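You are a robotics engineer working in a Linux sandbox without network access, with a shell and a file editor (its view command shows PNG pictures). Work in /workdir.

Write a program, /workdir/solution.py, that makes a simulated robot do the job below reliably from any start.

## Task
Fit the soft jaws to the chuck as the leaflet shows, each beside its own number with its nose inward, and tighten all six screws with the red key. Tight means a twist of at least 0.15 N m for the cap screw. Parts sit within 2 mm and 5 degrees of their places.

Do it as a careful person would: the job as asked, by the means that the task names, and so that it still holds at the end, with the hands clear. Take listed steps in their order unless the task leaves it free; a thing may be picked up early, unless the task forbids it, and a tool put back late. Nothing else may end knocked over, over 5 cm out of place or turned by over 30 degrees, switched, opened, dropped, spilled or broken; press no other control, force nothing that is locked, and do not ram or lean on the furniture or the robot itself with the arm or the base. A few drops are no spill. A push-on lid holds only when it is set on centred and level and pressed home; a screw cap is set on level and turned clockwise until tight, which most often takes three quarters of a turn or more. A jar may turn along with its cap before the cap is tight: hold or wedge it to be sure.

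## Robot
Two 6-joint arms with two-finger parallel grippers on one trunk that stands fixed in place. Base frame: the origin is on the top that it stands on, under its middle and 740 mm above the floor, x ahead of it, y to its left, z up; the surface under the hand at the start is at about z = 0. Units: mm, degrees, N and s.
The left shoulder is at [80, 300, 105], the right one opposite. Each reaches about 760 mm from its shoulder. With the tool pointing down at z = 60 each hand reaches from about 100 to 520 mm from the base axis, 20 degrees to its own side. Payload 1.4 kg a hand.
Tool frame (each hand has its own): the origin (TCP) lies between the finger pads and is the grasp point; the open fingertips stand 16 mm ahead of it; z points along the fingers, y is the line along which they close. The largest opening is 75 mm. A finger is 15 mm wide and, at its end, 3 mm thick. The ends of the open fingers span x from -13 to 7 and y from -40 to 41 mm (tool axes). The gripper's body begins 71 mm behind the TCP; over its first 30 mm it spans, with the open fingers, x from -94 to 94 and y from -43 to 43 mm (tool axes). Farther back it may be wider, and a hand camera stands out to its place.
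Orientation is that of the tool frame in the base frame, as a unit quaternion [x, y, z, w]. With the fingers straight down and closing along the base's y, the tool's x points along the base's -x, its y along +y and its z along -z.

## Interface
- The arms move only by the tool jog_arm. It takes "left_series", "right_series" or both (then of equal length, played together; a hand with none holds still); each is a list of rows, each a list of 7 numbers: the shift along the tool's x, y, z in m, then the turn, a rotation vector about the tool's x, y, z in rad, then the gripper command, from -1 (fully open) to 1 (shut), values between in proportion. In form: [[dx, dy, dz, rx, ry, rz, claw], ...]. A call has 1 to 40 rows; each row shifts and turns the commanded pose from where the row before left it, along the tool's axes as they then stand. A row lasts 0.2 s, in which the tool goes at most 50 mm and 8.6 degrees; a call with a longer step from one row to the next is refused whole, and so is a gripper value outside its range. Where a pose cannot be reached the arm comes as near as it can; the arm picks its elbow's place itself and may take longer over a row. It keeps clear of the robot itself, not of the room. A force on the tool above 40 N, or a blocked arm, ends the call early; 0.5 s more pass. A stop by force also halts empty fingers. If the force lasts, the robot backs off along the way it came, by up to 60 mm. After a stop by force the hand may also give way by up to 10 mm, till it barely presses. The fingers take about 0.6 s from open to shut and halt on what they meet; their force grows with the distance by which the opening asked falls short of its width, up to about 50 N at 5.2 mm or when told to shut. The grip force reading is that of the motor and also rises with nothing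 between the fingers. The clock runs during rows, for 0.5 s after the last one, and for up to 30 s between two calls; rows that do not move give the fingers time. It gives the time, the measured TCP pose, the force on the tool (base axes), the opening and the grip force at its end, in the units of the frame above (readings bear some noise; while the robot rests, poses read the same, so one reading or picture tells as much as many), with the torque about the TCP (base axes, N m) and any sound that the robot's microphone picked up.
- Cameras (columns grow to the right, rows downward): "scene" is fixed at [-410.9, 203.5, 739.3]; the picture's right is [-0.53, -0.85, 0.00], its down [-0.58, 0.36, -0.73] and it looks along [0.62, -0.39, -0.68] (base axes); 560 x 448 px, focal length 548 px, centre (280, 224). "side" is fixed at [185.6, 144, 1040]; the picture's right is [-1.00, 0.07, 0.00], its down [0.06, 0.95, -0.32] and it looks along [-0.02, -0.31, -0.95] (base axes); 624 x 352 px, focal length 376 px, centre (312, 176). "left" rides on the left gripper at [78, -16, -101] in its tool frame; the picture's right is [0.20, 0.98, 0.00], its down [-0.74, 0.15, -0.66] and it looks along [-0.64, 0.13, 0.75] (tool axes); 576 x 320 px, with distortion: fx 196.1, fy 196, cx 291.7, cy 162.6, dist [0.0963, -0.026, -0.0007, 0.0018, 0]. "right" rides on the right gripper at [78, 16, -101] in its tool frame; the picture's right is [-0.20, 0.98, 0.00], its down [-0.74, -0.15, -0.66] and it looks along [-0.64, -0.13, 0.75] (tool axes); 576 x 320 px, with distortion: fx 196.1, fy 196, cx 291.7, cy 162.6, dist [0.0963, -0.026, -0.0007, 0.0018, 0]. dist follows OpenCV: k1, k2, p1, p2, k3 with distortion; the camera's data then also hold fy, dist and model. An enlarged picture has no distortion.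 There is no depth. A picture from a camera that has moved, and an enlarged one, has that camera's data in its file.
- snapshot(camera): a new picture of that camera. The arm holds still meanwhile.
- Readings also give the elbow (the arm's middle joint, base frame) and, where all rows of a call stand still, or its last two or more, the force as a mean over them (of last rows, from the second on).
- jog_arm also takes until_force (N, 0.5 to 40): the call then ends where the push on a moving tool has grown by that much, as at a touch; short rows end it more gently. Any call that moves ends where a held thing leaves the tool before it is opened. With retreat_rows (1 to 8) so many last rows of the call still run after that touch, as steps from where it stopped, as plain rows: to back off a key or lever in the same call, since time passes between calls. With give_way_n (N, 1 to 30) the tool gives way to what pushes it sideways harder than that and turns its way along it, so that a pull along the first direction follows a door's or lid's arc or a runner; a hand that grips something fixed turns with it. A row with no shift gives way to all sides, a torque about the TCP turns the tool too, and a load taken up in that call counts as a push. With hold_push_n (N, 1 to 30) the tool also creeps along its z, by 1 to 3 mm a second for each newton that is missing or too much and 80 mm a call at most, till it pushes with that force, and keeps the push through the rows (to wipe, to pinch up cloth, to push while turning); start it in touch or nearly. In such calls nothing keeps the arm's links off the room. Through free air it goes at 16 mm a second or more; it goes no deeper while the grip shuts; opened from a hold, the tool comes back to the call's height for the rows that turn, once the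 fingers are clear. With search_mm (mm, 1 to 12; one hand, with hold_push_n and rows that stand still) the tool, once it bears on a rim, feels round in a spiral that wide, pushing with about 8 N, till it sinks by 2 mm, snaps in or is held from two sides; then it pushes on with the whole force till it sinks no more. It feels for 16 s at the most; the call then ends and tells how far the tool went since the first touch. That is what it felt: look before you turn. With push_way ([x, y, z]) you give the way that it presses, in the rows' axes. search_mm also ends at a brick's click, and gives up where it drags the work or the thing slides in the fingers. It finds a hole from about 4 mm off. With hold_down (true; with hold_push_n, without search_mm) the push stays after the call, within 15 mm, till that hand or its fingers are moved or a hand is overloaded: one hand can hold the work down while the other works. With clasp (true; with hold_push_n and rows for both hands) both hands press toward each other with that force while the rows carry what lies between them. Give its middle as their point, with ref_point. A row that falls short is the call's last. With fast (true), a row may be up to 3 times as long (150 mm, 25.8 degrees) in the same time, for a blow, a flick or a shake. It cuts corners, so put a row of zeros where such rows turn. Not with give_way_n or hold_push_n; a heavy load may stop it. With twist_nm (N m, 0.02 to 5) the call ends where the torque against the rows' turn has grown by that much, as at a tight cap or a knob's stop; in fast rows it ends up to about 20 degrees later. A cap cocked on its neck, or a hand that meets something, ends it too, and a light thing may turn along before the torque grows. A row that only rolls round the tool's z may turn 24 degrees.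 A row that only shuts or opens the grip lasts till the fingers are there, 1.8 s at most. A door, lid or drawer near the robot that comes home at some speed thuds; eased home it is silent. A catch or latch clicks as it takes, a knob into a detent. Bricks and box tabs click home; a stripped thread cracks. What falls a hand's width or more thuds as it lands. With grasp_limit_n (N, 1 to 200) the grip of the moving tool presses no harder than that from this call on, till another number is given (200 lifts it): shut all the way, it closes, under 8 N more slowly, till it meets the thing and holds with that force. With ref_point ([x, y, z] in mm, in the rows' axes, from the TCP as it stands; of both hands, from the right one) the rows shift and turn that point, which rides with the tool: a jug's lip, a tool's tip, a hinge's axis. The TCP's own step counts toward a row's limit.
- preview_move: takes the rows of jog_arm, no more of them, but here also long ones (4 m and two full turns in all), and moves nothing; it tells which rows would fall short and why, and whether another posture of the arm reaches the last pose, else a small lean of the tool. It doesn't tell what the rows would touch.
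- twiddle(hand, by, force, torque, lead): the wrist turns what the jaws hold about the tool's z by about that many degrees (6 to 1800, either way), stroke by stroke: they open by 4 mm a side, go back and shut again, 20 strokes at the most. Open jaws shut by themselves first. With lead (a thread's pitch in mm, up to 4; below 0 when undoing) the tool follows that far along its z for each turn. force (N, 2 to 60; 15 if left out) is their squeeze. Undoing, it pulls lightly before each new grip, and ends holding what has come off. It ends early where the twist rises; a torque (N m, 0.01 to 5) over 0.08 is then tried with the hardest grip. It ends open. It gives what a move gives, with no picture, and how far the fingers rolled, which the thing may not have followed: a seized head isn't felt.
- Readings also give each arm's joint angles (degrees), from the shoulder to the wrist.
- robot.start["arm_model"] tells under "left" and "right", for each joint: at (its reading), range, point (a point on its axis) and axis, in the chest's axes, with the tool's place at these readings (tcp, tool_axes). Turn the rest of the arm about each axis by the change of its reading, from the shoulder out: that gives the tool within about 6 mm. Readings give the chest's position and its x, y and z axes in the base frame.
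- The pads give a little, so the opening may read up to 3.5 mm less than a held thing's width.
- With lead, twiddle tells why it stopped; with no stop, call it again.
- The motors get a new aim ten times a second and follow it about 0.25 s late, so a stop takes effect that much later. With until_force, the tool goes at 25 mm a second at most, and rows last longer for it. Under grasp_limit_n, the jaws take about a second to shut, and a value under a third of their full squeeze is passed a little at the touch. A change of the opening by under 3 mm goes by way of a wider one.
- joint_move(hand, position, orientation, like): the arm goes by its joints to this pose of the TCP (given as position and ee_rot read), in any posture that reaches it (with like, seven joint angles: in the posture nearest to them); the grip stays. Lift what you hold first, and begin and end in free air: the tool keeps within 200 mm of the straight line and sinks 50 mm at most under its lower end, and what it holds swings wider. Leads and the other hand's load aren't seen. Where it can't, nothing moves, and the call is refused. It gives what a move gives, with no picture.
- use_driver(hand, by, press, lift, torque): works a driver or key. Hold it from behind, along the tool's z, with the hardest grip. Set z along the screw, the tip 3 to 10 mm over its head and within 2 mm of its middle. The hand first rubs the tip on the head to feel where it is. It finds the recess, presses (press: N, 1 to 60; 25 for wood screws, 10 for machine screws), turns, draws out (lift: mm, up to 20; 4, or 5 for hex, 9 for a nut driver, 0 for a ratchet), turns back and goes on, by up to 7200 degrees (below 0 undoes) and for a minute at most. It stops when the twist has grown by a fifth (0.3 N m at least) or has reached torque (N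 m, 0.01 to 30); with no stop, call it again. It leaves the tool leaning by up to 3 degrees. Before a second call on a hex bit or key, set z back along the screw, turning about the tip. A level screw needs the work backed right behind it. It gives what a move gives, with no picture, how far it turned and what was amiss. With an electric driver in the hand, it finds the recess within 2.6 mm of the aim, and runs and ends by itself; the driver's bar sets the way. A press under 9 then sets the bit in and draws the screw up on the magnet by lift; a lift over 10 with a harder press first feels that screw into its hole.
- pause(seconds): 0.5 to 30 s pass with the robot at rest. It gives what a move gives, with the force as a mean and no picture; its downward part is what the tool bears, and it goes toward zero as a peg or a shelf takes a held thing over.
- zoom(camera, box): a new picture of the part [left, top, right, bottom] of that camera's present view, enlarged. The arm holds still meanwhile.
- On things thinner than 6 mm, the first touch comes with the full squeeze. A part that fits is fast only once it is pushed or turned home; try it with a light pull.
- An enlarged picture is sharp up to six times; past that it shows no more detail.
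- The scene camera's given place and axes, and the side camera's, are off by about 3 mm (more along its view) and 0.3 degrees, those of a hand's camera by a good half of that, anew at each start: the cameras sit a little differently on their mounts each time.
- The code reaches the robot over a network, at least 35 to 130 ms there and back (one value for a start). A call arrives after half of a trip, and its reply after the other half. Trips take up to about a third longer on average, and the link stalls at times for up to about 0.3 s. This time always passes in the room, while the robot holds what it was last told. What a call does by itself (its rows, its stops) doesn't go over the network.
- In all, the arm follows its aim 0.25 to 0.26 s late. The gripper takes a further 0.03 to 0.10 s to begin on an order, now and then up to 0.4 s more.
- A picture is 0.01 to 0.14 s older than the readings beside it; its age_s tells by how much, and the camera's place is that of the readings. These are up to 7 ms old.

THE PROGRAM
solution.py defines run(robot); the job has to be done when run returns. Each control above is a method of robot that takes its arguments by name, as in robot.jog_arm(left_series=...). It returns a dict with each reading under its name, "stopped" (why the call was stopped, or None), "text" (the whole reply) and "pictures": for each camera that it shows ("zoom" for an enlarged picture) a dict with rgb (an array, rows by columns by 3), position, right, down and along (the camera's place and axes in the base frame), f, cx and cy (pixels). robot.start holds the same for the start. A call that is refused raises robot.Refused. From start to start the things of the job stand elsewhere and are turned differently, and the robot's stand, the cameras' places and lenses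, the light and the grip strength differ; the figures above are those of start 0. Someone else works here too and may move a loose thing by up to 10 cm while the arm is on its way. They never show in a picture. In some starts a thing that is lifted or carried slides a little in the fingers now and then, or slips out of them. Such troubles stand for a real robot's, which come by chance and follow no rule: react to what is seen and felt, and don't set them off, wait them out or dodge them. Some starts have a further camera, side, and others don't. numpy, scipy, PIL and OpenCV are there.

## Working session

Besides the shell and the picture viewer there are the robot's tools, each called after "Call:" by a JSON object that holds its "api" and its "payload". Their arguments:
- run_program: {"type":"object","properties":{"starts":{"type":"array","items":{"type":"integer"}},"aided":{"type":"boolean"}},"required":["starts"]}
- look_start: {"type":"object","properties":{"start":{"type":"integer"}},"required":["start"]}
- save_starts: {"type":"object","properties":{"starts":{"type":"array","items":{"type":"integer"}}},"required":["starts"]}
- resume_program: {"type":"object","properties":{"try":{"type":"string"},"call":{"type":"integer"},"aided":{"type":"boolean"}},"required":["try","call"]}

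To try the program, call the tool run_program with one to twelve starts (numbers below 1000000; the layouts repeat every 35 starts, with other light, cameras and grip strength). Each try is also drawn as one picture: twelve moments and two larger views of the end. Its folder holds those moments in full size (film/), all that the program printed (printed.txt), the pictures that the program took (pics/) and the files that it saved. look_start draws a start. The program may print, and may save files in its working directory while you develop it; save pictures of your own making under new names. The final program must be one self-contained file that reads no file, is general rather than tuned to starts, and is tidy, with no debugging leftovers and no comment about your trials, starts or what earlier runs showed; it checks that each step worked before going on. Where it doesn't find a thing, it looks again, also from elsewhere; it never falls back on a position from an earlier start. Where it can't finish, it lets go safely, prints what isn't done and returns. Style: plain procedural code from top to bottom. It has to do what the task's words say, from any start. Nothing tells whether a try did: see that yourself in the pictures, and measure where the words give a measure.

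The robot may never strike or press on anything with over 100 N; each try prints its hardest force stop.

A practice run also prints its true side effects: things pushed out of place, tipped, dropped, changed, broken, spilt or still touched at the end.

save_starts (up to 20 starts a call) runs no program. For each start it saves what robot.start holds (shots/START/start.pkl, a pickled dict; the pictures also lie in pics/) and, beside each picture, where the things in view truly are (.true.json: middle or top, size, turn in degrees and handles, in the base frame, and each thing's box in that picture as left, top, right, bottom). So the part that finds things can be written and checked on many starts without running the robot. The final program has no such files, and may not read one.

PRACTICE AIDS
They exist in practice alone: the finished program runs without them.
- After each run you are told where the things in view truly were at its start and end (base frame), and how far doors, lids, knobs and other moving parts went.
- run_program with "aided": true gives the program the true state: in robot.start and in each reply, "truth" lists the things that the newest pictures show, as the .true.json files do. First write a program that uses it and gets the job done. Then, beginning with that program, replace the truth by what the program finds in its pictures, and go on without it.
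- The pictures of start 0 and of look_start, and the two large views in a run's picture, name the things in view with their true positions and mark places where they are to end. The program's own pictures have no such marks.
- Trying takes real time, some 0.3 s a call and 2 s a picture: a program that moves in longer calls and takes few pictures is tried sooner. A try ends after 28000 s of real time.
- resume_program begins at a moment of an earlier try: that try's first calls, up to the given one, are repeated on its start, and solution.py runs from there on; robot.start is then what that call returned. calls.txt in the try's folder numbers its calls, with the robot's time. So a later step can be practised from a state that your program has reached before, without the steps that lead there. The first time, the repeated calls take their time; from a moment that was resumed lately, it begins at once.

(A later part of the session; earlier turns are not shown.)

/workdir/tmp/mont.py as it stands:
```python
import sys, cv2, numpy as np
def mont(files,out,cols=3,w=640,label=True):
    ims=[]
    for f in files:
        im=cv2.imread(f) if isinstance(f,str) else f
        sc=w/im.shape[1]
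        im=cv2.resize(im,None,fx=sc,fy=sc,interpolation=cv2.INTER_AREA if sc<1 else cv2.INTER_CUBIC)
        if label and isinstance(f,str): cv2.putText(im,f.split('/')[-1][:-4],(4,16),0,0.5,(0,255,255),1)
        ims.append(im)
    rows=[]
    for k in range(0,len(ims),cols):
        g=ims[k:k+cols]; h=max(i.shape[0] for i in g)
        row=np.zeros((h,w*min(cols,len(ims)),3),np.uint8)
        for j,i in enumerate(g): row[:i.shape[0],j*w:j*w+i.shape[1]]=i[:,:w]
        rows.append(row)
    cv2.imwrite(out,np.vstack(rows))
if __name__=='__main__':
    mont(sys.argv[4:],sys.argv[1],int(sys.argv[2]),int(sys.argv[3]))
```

View /workdir/tmp/a.jpg

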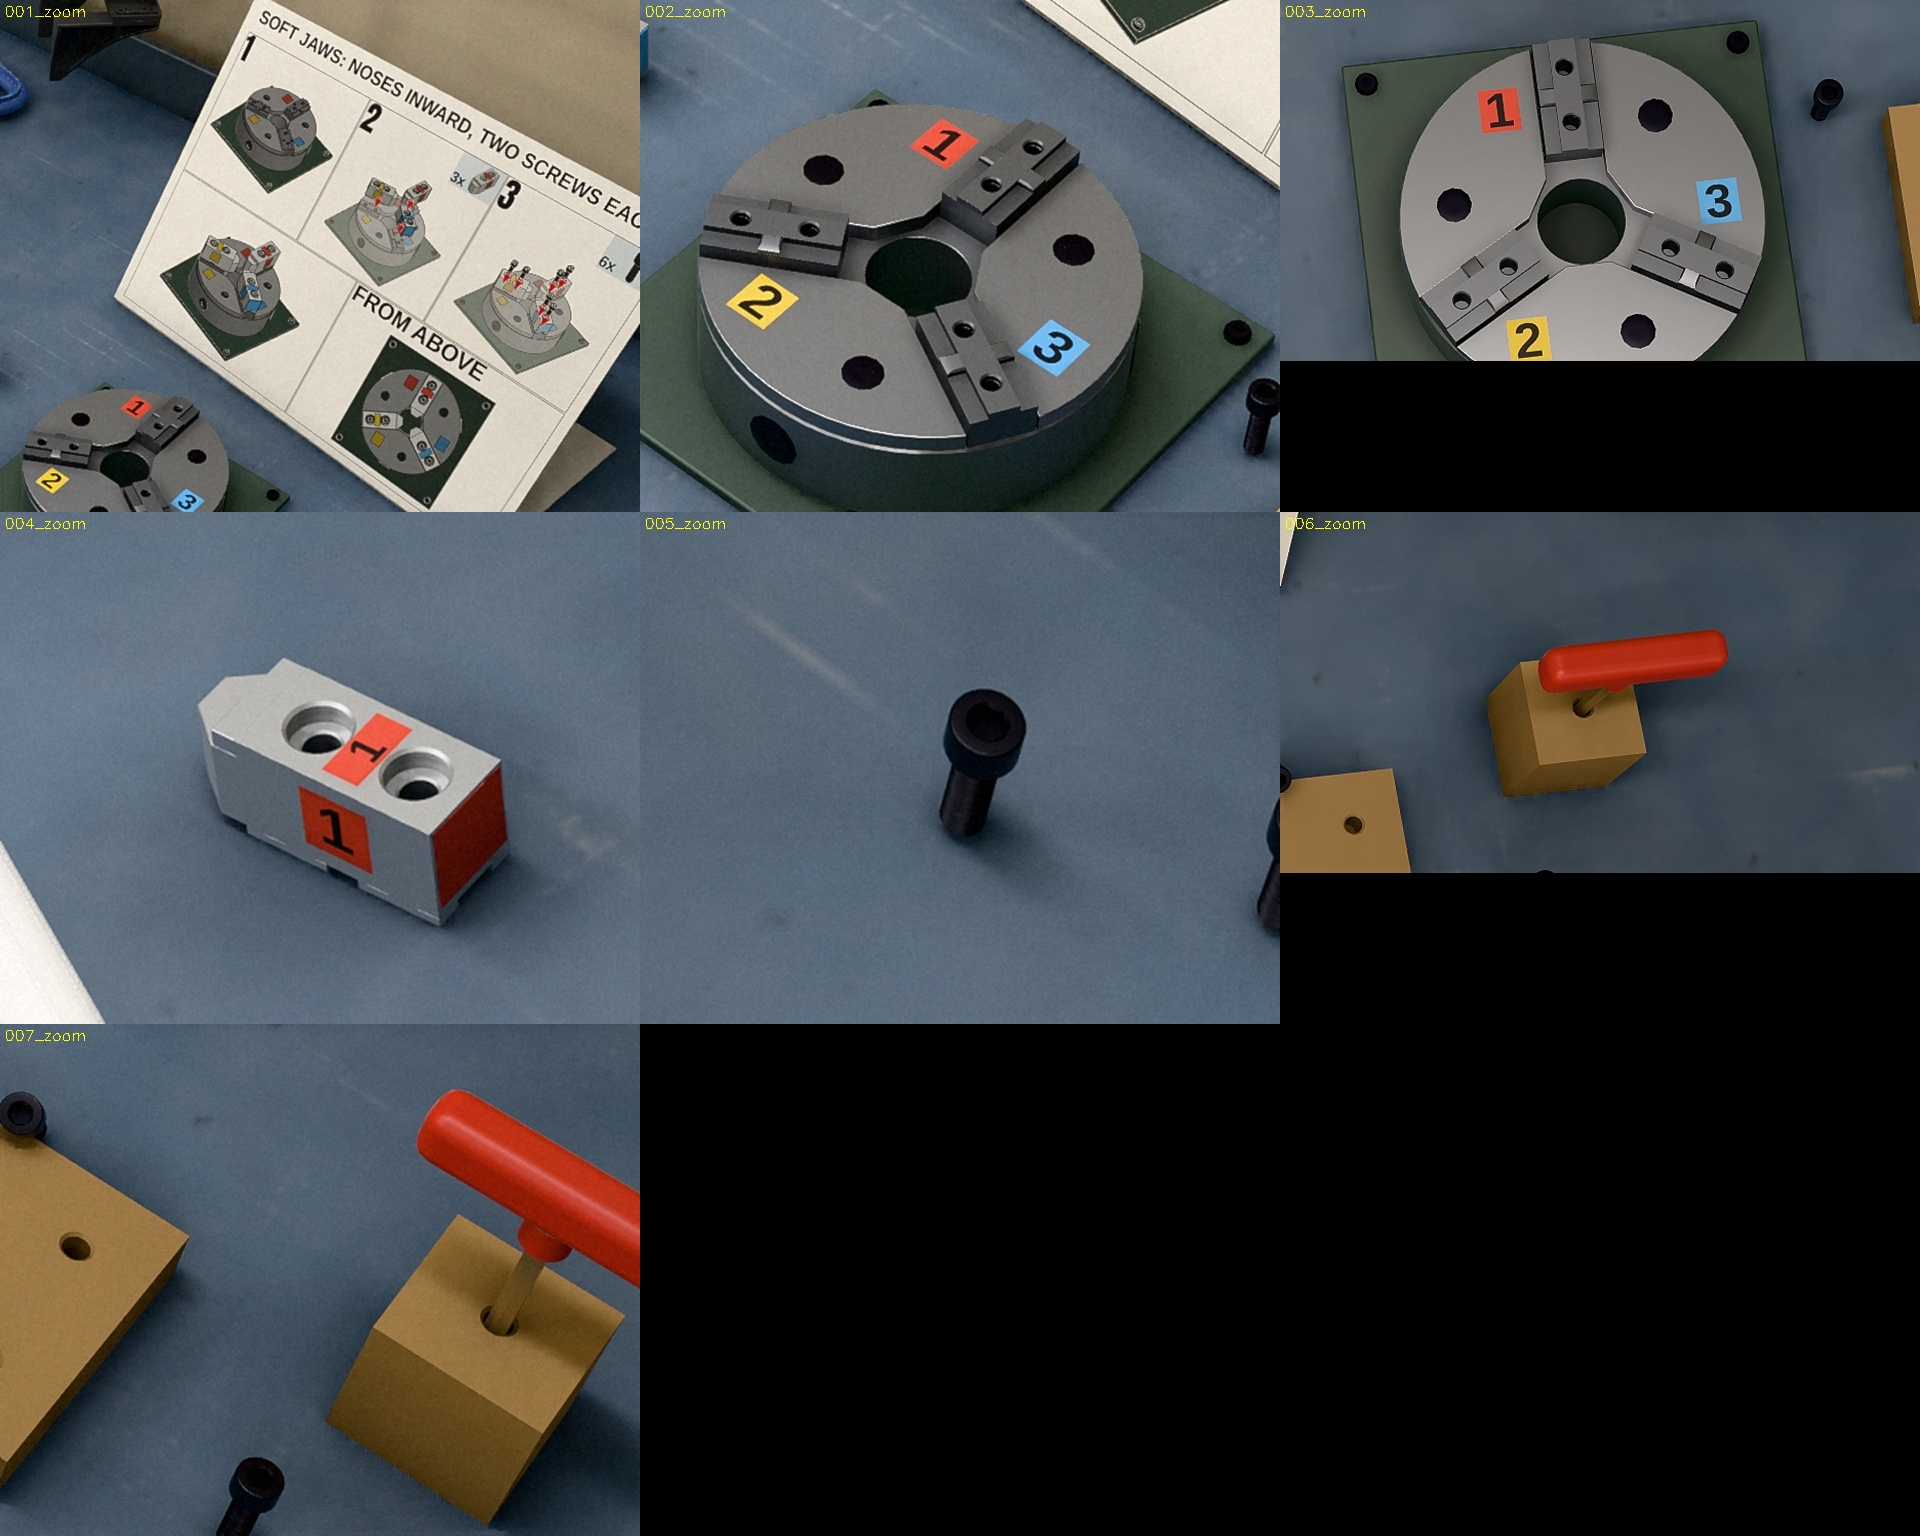

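```bash
cd /workdir; mkdir -p dev; cat > dev/kin.py <<'E'
import numpy as np
from scipy.spatial.transform import Rotation as Rot
def rotv(v):
    v=np.asarray(v,float); a=np.linalg.norm(v)
    if a<1e-12: return np.eye(3)
    k=v/a; K=np.array([[0,-k[2],k[1]],[k[2],0,-k[0]],[-k[1],k[0],0]])
    return np.eye(3)+np.sin(a)*K+(1-np.cos(a))*K@K
def logr(R): return Rot.from_matrix(R).as_rotvec()
J=[0,1,3,4,5,6]
class Arm:
    def __init__(s,start,hand):
        m=start['arm_model'][hand]
        s.at=np.array(m['at'])[J]; s.rng=np.array(m['range'])[J]
        s.pt=np.array(m['point'])[J]+[0,0,105]; ax=np.array(m['axis'])[J]; s.ax=ax/np.linalg.norm(ax,axis=1)[:,None]
        s.tcp=np.array(m['tcp'])+[0,0,105]; s.R=Rot.from_matrix(np.array(m['tool_axes']).T).as_matrix()
    def fk(s,q,full=False):
        R=np.eye(3); t=np.zeros(3); P=[];A=[]
        for i in range(6):
            P.append(R@s.pt[i]+t); A.append(R@s.ax[i])
            Ri=rotv(s.ax[i]*np.radians(q[i]-s.at[i]))
            t=t+R@(s.pt[i]-Ri@s.pt[i]); R=R@Ri
        p=R@s.tcp+t
        return (p,R@s.R,np.array(P),np.array(A)) if full else (p,R@s.R)
    def ik(s,p,R,q0=None,margin=0,it=60):
        q=np.array(q0 if q0 is not None else [np.degrees(np.arctan2(p[1]-s.pt[0][1],p[0]-s.pt[0][0]))*s.ax[0][2],25,78,70,90,0],float)
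        for k in range(it):
            pp,RR,P,A=s.fk(q,True)
            e=np.r_[p-pp,200*logr(R@RR.T)]
            if np.abs(e).max()<0.01: break
            Jm=np.vstack([np.cross(A,pp-P).T,200*A.T])
            dq=np.degrees(np.linalg.solve(Jm.T@Jm+25*np.eye(6),Jm.T@e))
            dq*=min(1,20/np.abs(dq).max())
            q=np.clip(q+dq,s.rng[:,0]+margin,s.rng[:,1]-margin)
        return q,np.abs(e).max()
R0=np.diag([-1.,1,-1])
def ori(yaw,tilt):
    "yaw about vertical (deg), tilt about tool y: + = fingers lean toward heading (camera under)"
    return rotv([0,0,np.radians(yaw)])@rotv([0,-np.radians(tilt),0])@R0
E
cat > tmp/k1.py <<'E'
import sys; sys.path.insert(0,'dev')
from kin import *
import pickle
np.set_printoptions(precision=1,suppress=True,linewidth=200)
d=pickle.load(open('shots/0/start.pkl','rb'))
a=Arm(d,'right')
for s in (3,8,22):
    e=pickle.load(open(f'shots/{s}/start.pkl','rb')); q=np.array(e['right_joint angles'])[J]; print(a.fk(q)[0],e['right_position'])
p,R,P,A=a.fk([0,0,90,90,90,0],True); print(p,R,P,A,sep='\n')
print('max z vertical, by radial (rows) and yaw')
for r in (200,250,300,350,400,450,500):
    out=[]
    for yaw in (0,45,90,110):
        zs=[z for z in range(0,240,4) if a.ik(np.array([60+r,-300,z]),ori(yaw,0))[1]<0.1]
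        out.append(max(zs) if zs else -1)
    print(r,out)
E
python3 tmp/k1.py
cat > tmp/tri.py <<'E'
import json,numpy as np
def ray(f,u,v):
    p=json.load(open(f)); d=np.array(p['along'])+np.array(p['right'])*(u-p['cx'])/p['f']+np.array(p['down'])*(v-p['cy'])/p['f']
    return np.array(p['position']),d/np.linalg.norm(d)
def tri(rs):
    A=np.zeros((3,3));b=np.zeros(3)
    for o,d in rs: M=np.eye(3)-np.outer(d,d);A+=M;b+=M@o
    x=np.linalg.solve(A,b); return x.round(1),[round(np.linalg.norm(np.cross(x-o,d)),1) for o,d in rs]
a='runs/005_start3/pics/002_zoom.json';b='runs/005_start3/pics/003_zoom.json'
for n,(u,v),(s,t) in [('l1',(945,143),(1500,110)),('l3',(1054,348),(1719,200)),('h1o',(1033,147),(1564,67)),('h1i',(991,185),(1571,122)),('h2o',(741,218),(1462,300)),('h2i',(809,229),(1508,266)),('h3i',(963,329),(1670,247)),('h3o',(990,382),(1725,269)),('bolt',(1238,331),(1738,41))]:
    print(n,tri([ray(a,(u-640)*560/640,v*560/640),ray(b,(s-1280)*624/640,t*624/640)]))
E
python3 tmp/tri.py
```

```text
[ 188.4 -627.7  121.3] [188.3, -627.8, 121.4]
[ 170.4 -536.2  122. ] [170.3, -536.0, 121.7]
[ 399.8 -296.7  127.1] [399.6, -296.5, 127.3]
[ 281.  -300.   188.7]
[[-1. -0. -0.]
 [-0.  1.  0.]
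 [ 0.  0. -1.]]
[[  60.  -300.    64.1]
 [  80.  -300.   105. ]
 [  80.  -300.   369. ]
 [ 325.  -300.   429.1]
 [ 364.4 -300.   355. ]
 [ 325.  -300.   319.7]]
[[ 0.  0.  1.]
 [ 0.  1.  0.]
 [ 0.  1.  0.]
 [ 0.  1.  0.]
 [-1.  0.  0.]
 [-0.  0. -1.]]
max z vertical, by radial (rows) and yaw
200 [176, 176, 172, 168]
250 [176, 176, 176, 176]
300 [168, 168, 176, 176]
350 [144, 152, 164, 168]
400 [112, 120, 140, 148]
450 [48, 68, 104, 116]
500 [-1, -1, 36, 60]
l1 (array([ 439.4, -150.6,   49. ]), [np.float64(1.2), np.float64(1.2)])
l3 (array([ 467.3, -254.8,   48.9]), [np.float64(1.2), np.float64(1.2)])
h1o (array([ 471.2, -162.4,   57.6]), [np.float64(1.2), np.float64(1.2)])
h1i (array([ 452.8, -180.7,   56.9]), [np.float64(1.2), np.float64(1.2)])
h2o (array([ 357.1, -192.9,   57.1]), [np.float64(1.2), np.float64(1.2)])
h2i (array([ 382.1, -199.4,   56.8]), [np.float64(1.2), np.float64(1.2)])
h3i (array([ 433.8, -251.3,   57.5]), [np.float64(1.1), np.float64(1.1)])
h3o (array([ 440.5, -276.9,   58.3]), [np.float64(0.9), np.float64(0.9)])
bolt (array([ 549.6, -210.9,    1. ]), [np.float64(1.3), np.float64(1.3)])
```

```bash
cd /workdir; cat > dev/base.py <<'E'
import numpy as np, pickle, time
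from kin import *
np.set_printoptions(precision=2,suppress=True,linewidth=200)
def pose(r,h='right'): return np.array(r[h+'_position']),Rot.from_quat(r[h+'_ee_rot']).as_matrix()
def joints(r,h='right'): return np.array(r[h+'_joint angles'])[J]
class Hand:
    def __init__(s,robot,h):
        s.r=robot;s.h=h;s.arm=Arm(robot.start,h);s.p,s.R=pose(robot.start,h);s.g=-1;s.last=robot.start;s.log=[]
    def rows(s,poses,g=None):
        rows=[];p,R=s.p,s.R
        for pp,RR in poses:
            rows.append([*map(float,R.T@(pp-p)/1000),*map(float,logr(R.T@RR)),s.g if g is None else g]);p,R=pp,RR
        return rows
    def play(s,poses,**kw):
        for k in range(0,len(poses),40):
            c=poses[k:k+40]
            s.last=s.r.jog_arm(**{s.h+'_series':s.rows(c)},**kw)
            s.p,s.R=c[-1]
            s.log.append((s.p,s.R,{k:v for k,v in s.last.items() if k!='pictures'}))
            if s.last['stopped']: print('STOP',s.last['stopped']);break
        return s.last
    def line(s,p,R=None,mm=30,deg=7,hold=0,**kw):
        R=s.R if R is None else R; p=np.array(p,float)
        w=logr(s.R.T@R); n=max(1,int(np.ceil(max(np.linalg.norm(p-s.p)/mm,np.degrees(np.linalg.norm(w))/deg))))
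        return s.play([(s.p+(p-s.p)*k/n,s.R@rotv(w*k/n)) for k in range(1,n+1)]+[(p,R)]*hold,**kw)
    def err(s):
        p,R=pose(s.last,s.h); return np.r_[p-s.p,np.degrees(logr(R@s.R.T))]
def proj(p,P):
    v=np.array(P,float)-p['position']
    z=v@p['along']
    return np.array([p['cx']+p['f']*(v@p['right'])/z,p['cy']+p['f']*(v@p['down'])/z])
def zoomat(robot,cam,P,w,pic=None):
    p=pic or robot.start['pictures'][cam]; u=proj(p,P); H,W=p['rgb'].shape[:2]; h=w*H/W
    u=np.clip(u,[w/2,h/2],[W-w/2,H-h/2])
    return robot.zoom(camera=cam,box=[int(u[0]-w/2),int(u[1]-h/2),int(u[0]+w/2),int(u[1]+h/2)])['pictures']['zoom']
E
cat > solution.py <<'E'
import sys; sys.path.insert(0,'/workdir/dev')
from base import *
def run(robot):
    H=Hand(robot,'right')
    t=time.time()
    for k in range(2):
        r=H.line(H.p); print(H.err(),list(r['pictures']),time.time()-t)
    print(r['text'])
    H.line(H.p+[0,0,30]); print(H.err())
    H.line([330,-250,150],ori(0,0)); print(H.err(),joints(H.last))
    for ax in range(3):
        for sg in (1,-1):
            out=[]
            for k in range(8):
                H.line(H.p+np.eye(3)[ax]*sg*0.75); out.append(pose(H.last)[0][ax])
            print(ax,sg,np.array(out),H.err(),H.last['right_ft_force'],time.time()-t)
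    for yaw,tilt in ((0,0),(90,0)):
        H.line([330,-250,150],ori(yaw,tilt)); print(H.err(),joints(H.last))
        zoomat(robot,'scene',H.p+[0,0,70],200)
        zoomat(robot,'side',H.p+[0,0,70],200)
        robot.snapshot(camera='right')
    H.g=1;H.line(H.p); print(H.last['text'])
    zoomat(robot,'scene',H.p+[0,0,70],200)
    r=robot.snapshot(camera='right')
    print(r['text'],time.time()-t)
    r=robot.zoom(camera='right',box=[192,107,384,213]);print(r['text'],{k:v for k,v in r['pictures']['zoom'].items() if k!='rgb'})
E
```

```text
(no output)
```

Call:
{"api": "run_program", "payload": {"starts": [5], "aided": true}}

```text
start 5: the program ran to its end; ended at 54 s after 64 calls; force stops 0; side effects: none; picture: runs/006_start5/film.png
truly, at the start (base frame, mm): soft jaw middle [226.0, 51.0, 15.0], turned 136.0 degrees; soft jaw middle [139.0, -73.0, 15.0], turned -160.0 degrees; soft jaw middle [263.0, -135.0, 15.0], turned -31.0 degrees; cap screw middle [432.0, -352.0, 18.0], turned -99.0 degrees; cap screw middle [457.0, -466.0, 18.0], turned -104.0 degrees; cap screw middle [485.0, -540.0, 18.0], turned 5.0 degrees; cap screw middle [506.0, -336.0, 18.0], turned -76.0 degrees; cap screw middle [555.0, -392.0, 24.0], turned 45.0 degrees; cap screw middle [600.0, -395.0, 18.0], turned -12.0 degrees; g clamp middle [269.0, 382.0, 13.0], turned -60.0 degrees; chuck leaflet middle [557.0, -5.0, 133.0], turned -32.0 degrees
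truly, at the end (base frame, mm): soft jaw middle [226.0, 51.0, 15.0], turned 136.0 degrees; soft jaw middle [139.0, -73.0, 15.0], turned -160.0 degrees; soft jaw middle [263.0, -135.0, 15.0], turned -31.0 degrees; cap screw middle [432.0, -352.0, 18.0], turned -99.0 degrees; cap screw middle [457.0, -466.0, 18.0], turned -104.0 degrees; cap screw middle [485.0, -540.0, 18.0], turned 5.0 degrees; cap screw middle [506.0, -336.0, 18.0], turned -76.0 degrees; cap screw middle [555.0, -392.0, 24.0], turned 45.0 degrees; cap screw middle [600.0, -395.0, 18.0], turned -12.0 degrees; g clamp middle [269.0, 382.0, 13.0], turned -60.0 degrees; chuck leaflet middle [557.0, -5.0, 133.0], turned -32.0 degrees; t-handle hex key middle [686.0, -474.0, 65.0], turned -45.0 degrees
, 0.24]
right_moment: [-0.01, 0.0, -0.01]
right_finger_gap: 75.1
right_grip_force: 0.0
right_joint angles: [-62.0, 21.3, 0.0, 80.0, 78.1, 90.7, -61.9]
right_elbow: [114.0, -402.0, 351.0]
right joints allow a turn about the tool's z of: [190.0, -50.0]
chest position: [0.1, -0.2, 105.0]
chest axes: [[1.0, 0.0, 0.0], [0.0, 1.0, 0.0], [0.0, 0.0, 1.0]]
[ 0.    0.2   0.1  -0.23 -0.11  0.  ]
[-1.   -0.9   0.9   0.46  0.   -0.11] [ 8.6  9.9 87.9 82.1 89.5  8.7]
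0 1 [329.6 330.5 331.2 332.2 333.4 334.4 334.7 335.2] [-0.8   1.    0.4   0.46  0.    0.11] [-0.6, 0.0, -0.3] 6.216274261474609
0 -1 [335.3 335.2 335.1 334.4 333.  332.1 331.2 329.6] [-0.4   0.7  -0.4   0.34  0.34 -0.  ] [1.9, 0.1, 0.8] 9.569040060043335
1 1 [-249.2 -248.6 -247.8 -247.2 -246.4 -245.  -244.6 -243.7] [-0.5   0.3   0.1   0.46  0.23 -0.  ] [-0.6, -0.5, 0.5] 12.985224485397339
1 -1 [-244.1 -244.3 -244.5 -245.6 -245.6 -246.5 -247.  -247.8] [-0.2   2.2  -0.1   0.34  0.34 -0.11] [-1.1, 1.1, -0.2] 16.631112337112427
2 1 [150.  149.9 150.7 152.4 152.7 153.2 154.6 155.7] [-0.4   1.3  -0.3   0.46  0.23 -0.11] [-0.2, 0.6, -1.2] 19.953959226608276
2 -1 [155.6 155.3 155.1 155.  153.5 152.8 151.2 150.7] [ 0.    1.6   0.7   0.46  0.23 -0.  ] [1.2, -1.7, 1.1] 24.125061511993408
[-0.1   1.5   0.7   0.46  0.34 -0.  ] [ 9.1 10.4 87.4 82.4 89.5  9.1]
[ 0.9   0.2  -0.4  -0.16  0.32 -0.32] [ 19.1   3.7  95.2  81.4  90.  -70.6]
time: 53.1
left_position: [387.3, 220.8, 125.9]
left_ee_rot: [0.001, 1.0, -0.001, -0.007]
left_ft_force: [-0.5, 0.0, -0.4]
left_mean force: [0.06, -0.23, 0.2]
left_moment: [-0.01, 0.03, 0.01]
left_finger_gap: 75.1
left_grip_force: 0.0
left_joint angles: [11.9, 25.0, 0.0, 74.0, 81.8, 89.7, 11.9]
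left_elbow: [189.0, 272.9, 344.1]
right_position: [329.5, -250.3, 149.4]
right_ee_rot: [-0.705, 0.709, 0.001, -0.001]
right_ft_force: [-1.0, -1.3, -0.3]
right_mean force: [0.21, -0.17, -0.3]
right_moment: [0.01, 0.01, 0.01]
right_finger_gap: 0.0
right_grip_force: 46.5
right_joint angles: [19.1, 3.2, 0.0, 95.8, 81.1, 90.0, -70.6]
right_elbow: [93.0, -288.9, 369.1]
right joints allow a turn about the tool's z of: [200.0, -40.0]
chest position: [0.1, -0.2, 105.0]
chest axes: [[1.0, 0.0, 0.0], [0.0, 1.0, 0.0], [0.0, 0.0, 1.0]]
taken 30.962780237197876
3.04 times; it has an f, cx and cy of its own {'position': array([ 313.5, -328.7,  249.4]), 'right': array([-0.98,  0.21,  0.  ]), 'down': array([0.16, 0.74, 0.66]), 'along': array([ 0.13,  0.64, -0.75]), 'f': 595.7, 'cx': 299.1, 'cy': 167.6, 'age_s': 0.04}
```

```bash
cd /workdir; head -c 600 runs/006_start5/printed.txt; ls runs/006_start5/pics/*png; python3 tmp/mont.py tmp/a.jpg 3 620 $(ls runs/006_start5/pics/*.png | grep -v 000_); cat runs/006_start5/pics/064*.json
```

```text
[ 0.  -0.1  0.   0.   0.   0. ] [] 0.4468977451324463
[ 0.  -0.1  0.   0.   0.   0. ] [] 0.9590415954589844
time: 1.7
left_position: [387.4, 220.8, 126.0]
left_ee_rot: [0.0, 1.0, -0.001, -0.007]
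left_ft_force: [-0.2, 0.1, 0.7]
left_mean force: [-0.03, -0.36, -0.1]
left_moment: [-0.01, 0.03, -0.02]
left_finger_gap: 75.1
left_grip_force: 0.0
left_joint angles: [11.9, 25.0, 0.0, 74.0, 81.8, 89.7, 11.9]
left_elbow: [189.0, 272.9, 344.1]
right_position: [188.2, -627.8, 121.8]
right_ee_rot: [0.001, 1.0, -0.007, -0.003]
right_ft_force: [-0.2, -0.6, -0.6]
right_mean force: [-0.03, -0.13, 0.24]
right_mruns/006_start5/pics/000_left.png
runs/006_start5/pics/000_right.png
runs/006_start5/pics/000_scene.png
runs/006_start5/pics/000_side.png
runs/006_start5/pics/063_zoom.png
runs/006_start5/pics/064_zoom.png
runs/006_start5/pics/065_right.png
runs/006_start5/pics/067_zoom.png
runs/006_start5/pics/068_zoom.png
runs/006_start5/pics/069_right.png
runs/006_start5/pics/072_zoom.png
runs/006_start5/pics/073_right.png
runs/006_start5/pics/074_zoom.png
{"position": [205.4, -473.3, 1084.8], "right": [0.8713, -0.4907, 0.0], "down": [-0.4765, -0.8461, -0.239], "along": [0.1173, 0.2082, -0.971], "f": 1079.8, "cx": 315.1, "cy": 227.4, "age_s": 0.11}
```

View /workdir/tmp/a.jpg

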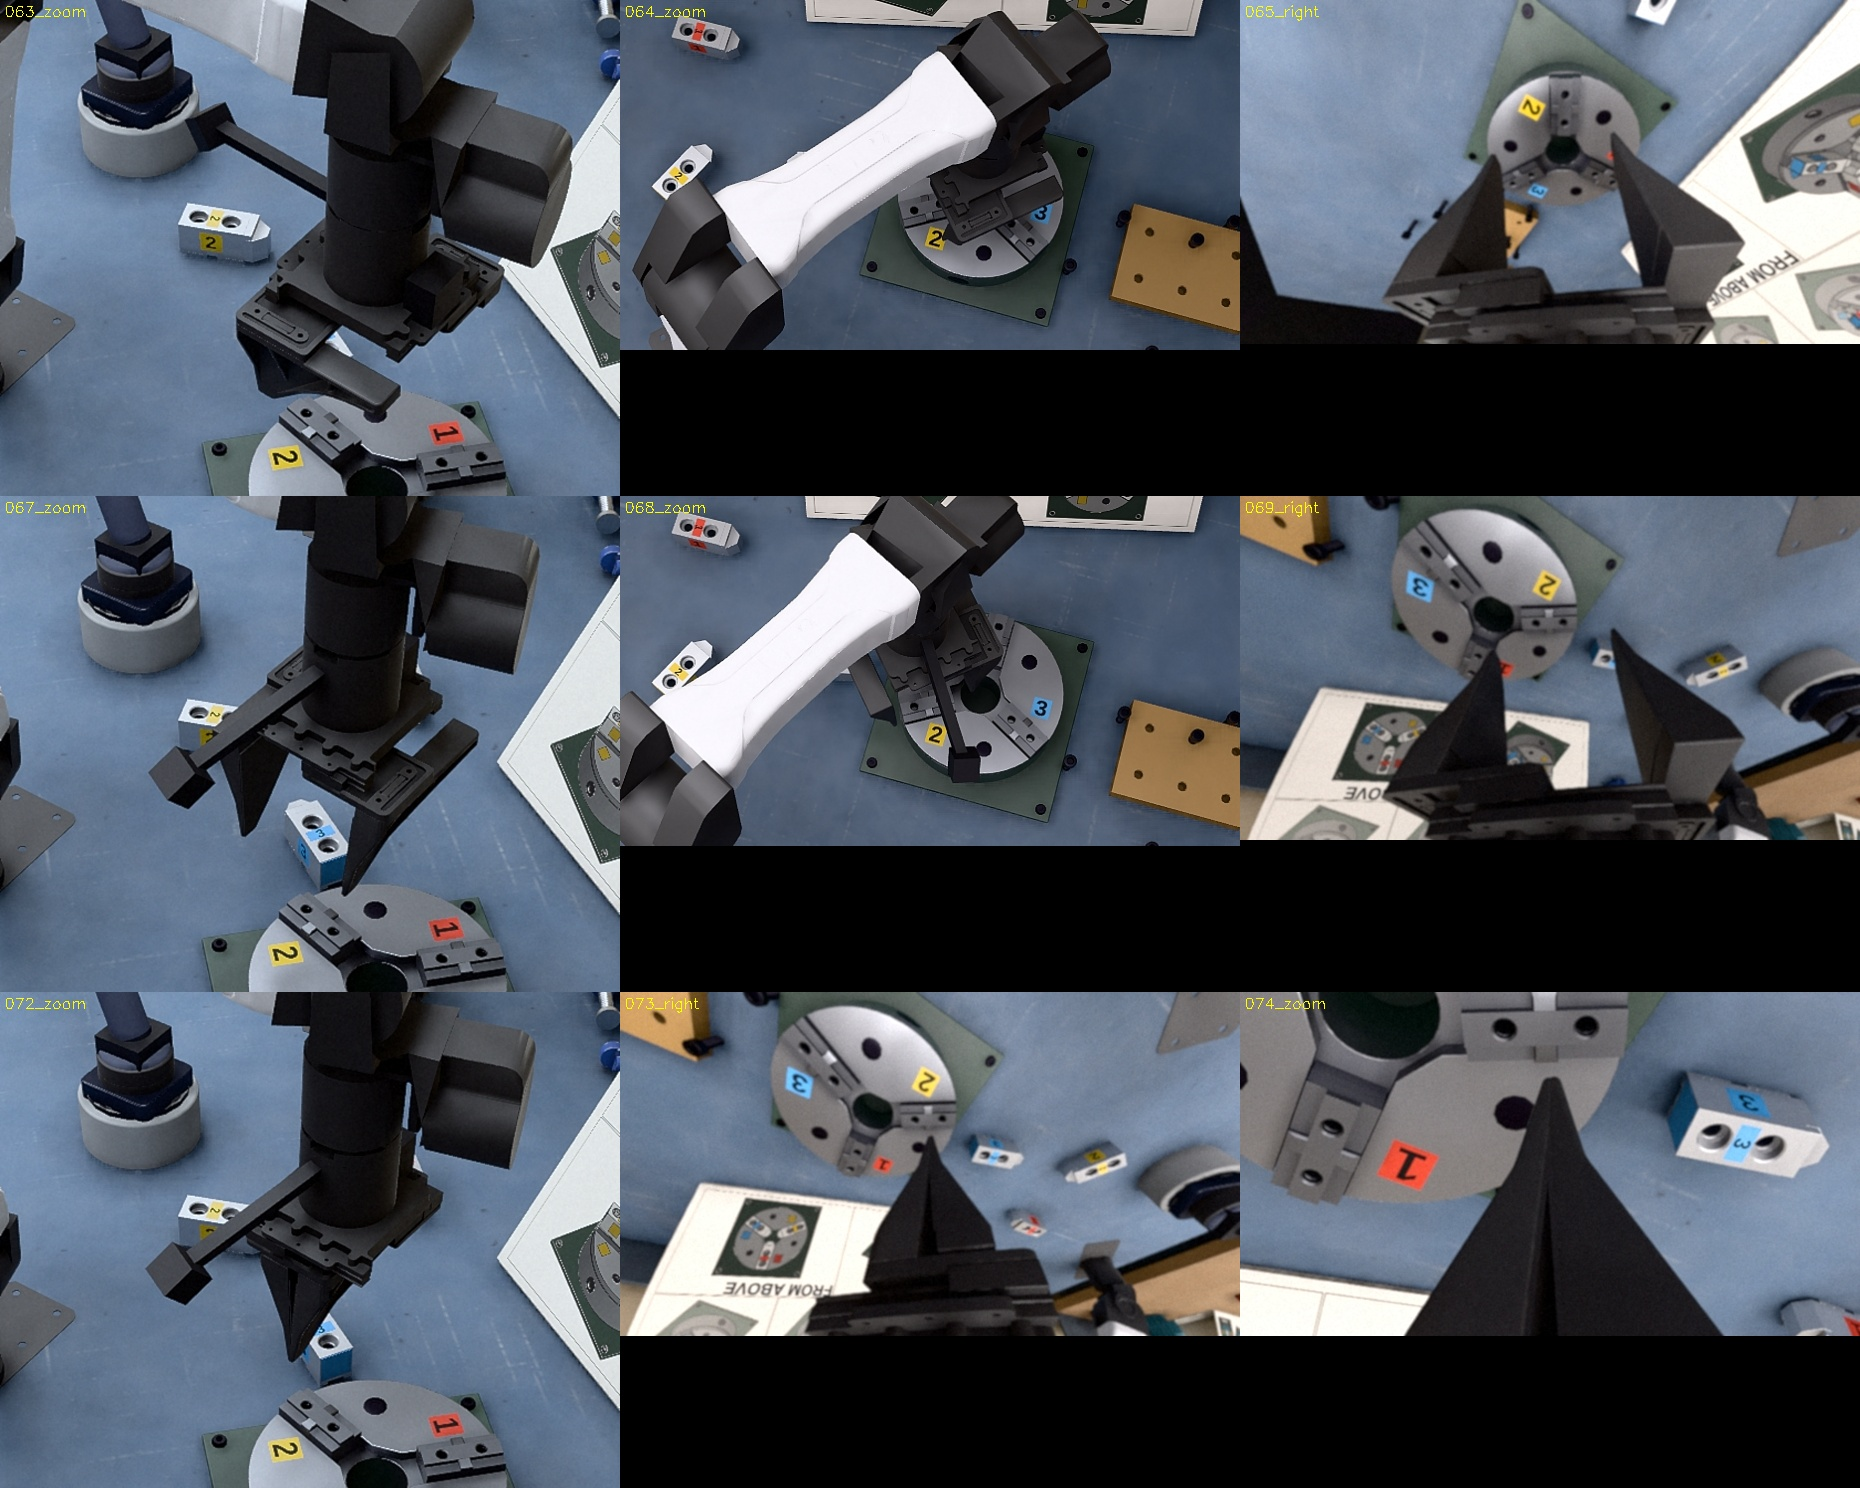

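```bash
cd /workdir; cat > tmp/mount.py <<'E'
import sys; sys.path.insert(0,'dev')
from base import *
np.set_printoptions(precision=3,suppress=True,linewidth=200)
for s in range(0,35,4):
    d=pickle.load(open(f'shots/{s}/start.pkl','rb'))
    for h in ('right',):
        a=Arm(d,h); p=d['pictures'][h]
        print(s,h,a.R.T@(p['position']-pose(d,h)[0]),a.R.T@p['along'],a.R.T@p['right'],p['f'],p['cx'],p['cy'],p['dist'],p['rgb'].shape)
E
python3 tmp/mount.py
cat >> dev/base.py <<'E'
def go(H,p,R,step=6,**kw):
    q0,_=H.arm.ik(H.p,H.R,joints(H.last,H.h)); q1,e=H.arm.ik(np.array(p,float),R)
    assert e<0.5,(e,q1)
    n=max(1,int(np.abs(q1-q0).max()/step)+1)
    while True:
        ps=[H.arm.fk(q0+(q1-q0)*k/n) for k in range(1,n)]+[(np.array(p,float),R)]
        rows=np.array(H.rows(ps))
        if np.linalg.norm(rows[:,:3],axis=1).max()<0.04 and np.linalg.norm(rows[:,3:6],axis=1).max()<0.145: break
        n+=1
    return H.play(ps,**kw)
def mount(start,h):
    a=Arm(start,h); p=start['pictures'][h]
    return a.R.T@(p['position']-pose(start,h)[0]), Rot.from_matrix(a.R.T@np.c_[p['right'],p['down'],p['along']]).as_matrix()
def hproj(pic,Xc):
    x=Xc[...,0]/Xc[...,2];y=Xc[...,1]/Xc[...,2];r2=x*x+y*y;k=pic['dist']
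    d=1+k[0]*r2+k[1]*r2*r2
    return np.stack([pic['cx']+pic['f']*x*d,pic['cy']+pic['f']*y*d],-1)
def hzoom(H,Ps,pad=15):
    t,C=mount(H.r.start,H.h); p,R=pose(H.last,H.h); pic=H.r.start['pictures'][H.h]
    u=hproj(pic,(np.array(Ps)-p-R@t)@(R@C)); hh,ww=pic['rgb'].shape[:2]
    lo,hi=np.maximum(u.min(0)-pad,0),np.minimum(u.max(0)+pad,[ww,hh]); w=min(ww,max(hi[0]-lo[0],(hi[1]-lo[1])*ww/hh,ww/6)); h=w*hh/ww
    c=np.clip((lo+hi)/2,[w/2,h/2],[ww-w/2,hh-h/2])
    return H.r.zoom(camera=H.h,box=[int(c[0]-w/2),int(c[1]-h/2),int(c[0]+w/2),int(c[1]+h/2)])['pictures']['zoom']
E
cat > solution.py <<'E'
import sys; sys.path.insert(0,'/workdir/dev')
from base import *
def run(robot):
    H=Hand(robot,'right'); rng=np.random.default_rng(0)
    C=np.array([388,-247,50.]); t,Cm=mount(robot.start,'right')
    H.line(H.p+[0,0,40]); go(H,[330,-280,160],ori(0,0))
    ring=[C+[80*np.cos(a),80*np.sin(a),0] for a in np.arange(0,6.3,.4)]
    poses=[]
    while len(poses)<48:
        p=C+[*rng.uniform(-90,90,2),rng.uniform(60,140)]; R=ori(rng.uniform(-130,130),rng.uniform(-40,25))@rotv([rng.uniform(-.3,.3),0,0])
        q,e=H.arm.ik(p,R,margin=3)
        if e>0.1: continue
        u=hproj(robot.start['pictures']['right'],(C-p-R@t)@(R@Cm))
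        if abs(u[0]-288)>60 or not 90<u[1]<150: continue
        poses.append((q[5],p,R))
    poses.sort(key=lambda x:x[0]); poses=poses[::2]+poses[::-2]
    data=[]
    for _,p,R in poses:
        go(H,p,R); z=hzoom(H,ring)
        data.append((H.p,H.R,H.last,z))
    pickle.dump((robot.start,data),open('data.pkl','wb'))
    sc=robot.start['pictures']['scene']
    p=np.array([300,-450,200.]); v=sc['position']-p-[0,0,60]; v/=np.linalg.norm(v)
    for g in (-1,1):
      for mode in (0,1):
        best=None
        for sg in (1,-1):
          for a in np.arange(0,6.28,.2):
            z=np.cross(v,[0,0,1]);z/=np.linalg.norm(z); z=rotv(v*a)@z
            R=np.c_[np.cross(sg*v,z),sg*v,z] if mode==0 else np.c_[sg*v,np.cross(z,sg*v),z]
            q,e=H.arm.ik(p,R,margin=3)
            if e<0.1 and (best is None or z[2]<best[2,2]): best=R
        H.g=g; go(H,p,best); z=zoomat(robot,'scene',H.p-best[:,2]*80,190)
        pickle.dump((H.last,z),open(f'grip{g}_{mode}.pkl','wb'))
E
```

```text
0 right [  76.613   16.601 -100.01 ] [-0.643 -0.134  0.754] [-0.204  0.979 -0.001] 196.1 291.7 162.6 [ 0.096 -0.026 -0.001  0.002  0.   ] (320, 576, 3)
4 right [  76.789   16.665 -100.116] [-0.643 -0.133  0.754] [-0.203  0.979  0.   ] 196.1 291.7 162.6 [ 0.096 -0.026 -0.001  0.002  0.   ] (320, 576, 3)
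8 right [  77.022   15.521 -100.16 ] [-0.642 -0.133  0.755] [-0.203  0.979 -0.001] 196.1 291.7 162.6 [ 0.096 -0.026 -0.001  0.002  0.   ] (320, 576, 3)
12 right [ 77.633  15.532 -99.861] [-0.643 -0.134  0.754] [-0.203  0.979  0.   ] 196.1 291.7 162.6 [ 0.096 -0.026 -0.001  0.002  0.   ] (320, 576, 3)
16 right [  76.631   15.456 -100.21 ] [-0.642 -0.133  0.755] [-0.202  0.979 -0.   ] 196.1 291.7 162.6 [ 0.096 -0.026 -0.001  0.002  0.   ] (320, 576, 3)
20 right [  78.287   17.099 -100.086] [-0.643 -0.133  0.754] [-0.203  0.979 -0.001] 196.1 291.7 162.6 [ 0.096 -0.026 -0.001  0.002  0.   ] (320, 576, 3)
24 right [  77.846   16.501 -100.21 ] [-0.644 -0.132  0.754] [-0.201  0.98  -0.   ] 196.1 291.7 162.6 [ 0.096 -0.026 -0.001  0.002  0.   ] (320, 576, 3)
28 right [  76.795   16.151 -100.27 ] [-0.643 -0.133  0.754] [-0.203  0.979  0.   ] 196.1 291.7 162.6 [ 0.096 -0.026 -0.001  0.002  0.   ] (320, 576, 3)
32 right [  78.355   16.538 -100.236] [-0.643 -0.133  0.754] [-0.201  0.98   0.001] 196.1 291.7 162.6 [ 0.096 -0.026 -0.001  0.002  0.   ] (320, 576, 3)
```

Call:
{"api": "run_program", "payload": {"starts": [5]}}

```text
start 5: the program ran to its end; ended at 125 s after 106 calls; force stops 0; side effects: none; picture: runs/007_start5/film.png
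truly, at the start (base frame, mm): soft jaw middle [226.0, 51.0, 15.0], turned 136.0 degrees; soft jaw middle [139.0, -73.0, 15.0], turned -160.0 degrees; soft jaw middle [263.0, -135.0, 15.0], turned -31.0 degrees; cap screw middle [432.0, -352.0, 18.0], turned -99.0 degrees; cap screw middle [457.0, -466.0, 18.0], turned -104.0 degrees; cap screw middle [485.0, -540.0, 18.0], turned 5.0 degrees; cap screw middle [506.0, -336.0, 18.0], turned -76.0 degrees; cap screw middle [555.0, -392.0, 24.0], turned 45.0 degrees; cap screw middle [600.0, -395.0, 18.0], turned -12.0 degrees; g clamp middle [269.0, 382.0, 13.0], turned -60.0 degrees; chuck leaflet middle [557.0, -5.0, 133.0], turned -32.0 degrees
truly, at the end (base frame, mm): soft jaw middle [226.0, 51.0, 15.0], turned 136.0 degrees; soft jaw middle [139.0, -73.0, 15.0], turned -160.0 degrees; soft jaw middle [263.0, -135.0, 15.0], turned -31.0 degrees; cap screw middle [432.0, -352.0, 18.0], turned -99.0 degrees; cap screw middle [457.0, -466.0, 18.0], turned -104.0 degrees; cap screw middle [485.0, -540.0, 18.0], turned 5.0 degrees; cap screw middle [506.0, -336.0, 18.0], turned -76.0 degrees; cap screw middle [555.0, -392.0, 24.0], turned 45.0 degrees; cap screw middle [600.0, -395.0, 18.0], turned -12.0 degrees; g clamp middle [269.0, 382.0, 13.0], turned -60.0 degrees; chuck leaflet middle [557.0, -5.0, 133.0], turned -32.0 degrees; t-handle hex key middle [686.0, -474.0, 65.0], turned -45.0 degrees
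```

```bash
cd /workdir; cat > tmp/grip.py <<'E'
import sys; sys.path.insert(0,'dev')
from base import *
import cv2
ims=[]
for n in ('grip-1_0','grip-1_1','grip1_1'):
    r,z=pickle.load(open(f'runs/007_start5/{n}.pkl','rb')); p,R=pose(r)
    # rectify onto tool plane
    s=2.4; a=np.arange(-130,130,1/s); b=np.arange(-200,40,1/s); A,B=np.meshgrid(a,b)
    ax=R[:,0] if n.endswith('0') else R[:,1]
    P=p+A[...,None]*ax+B[...,None]*R[:,2]; v=P-z['position']; d=v@z['along']
    im=cv2.remap(z['rgb'][...,::-1].copy(),(z['cx']+z['f']*(v@z['right'])/d).astype('f4'),(z['cy']+z['f']*(v@z['down'])/d).astype('f4'),cv2.INTER_CUBIC)
    im=(255*(im/255.)**0.6).astype('u1')
    for x in range(-120,130,20):
        for y in range(-200,40,20): cv2.circle(im,(int((x+130)*s),int((y+200)*s)),1 if x or y else 3,(0,255,255) if x and y else (0,0,255),-1)
    ims.append(im)
cv2.imwrite('tmp/a.jpg',np.hstack(ims))
E
python3 tmp/grip.py; python3 tmp/mont.py tmp/b.jpg 4 460 $(ls runs/007_start5/pics/*zoom.png | awk 'NR%4==1' | head -12)
```

```text
(no output)
```

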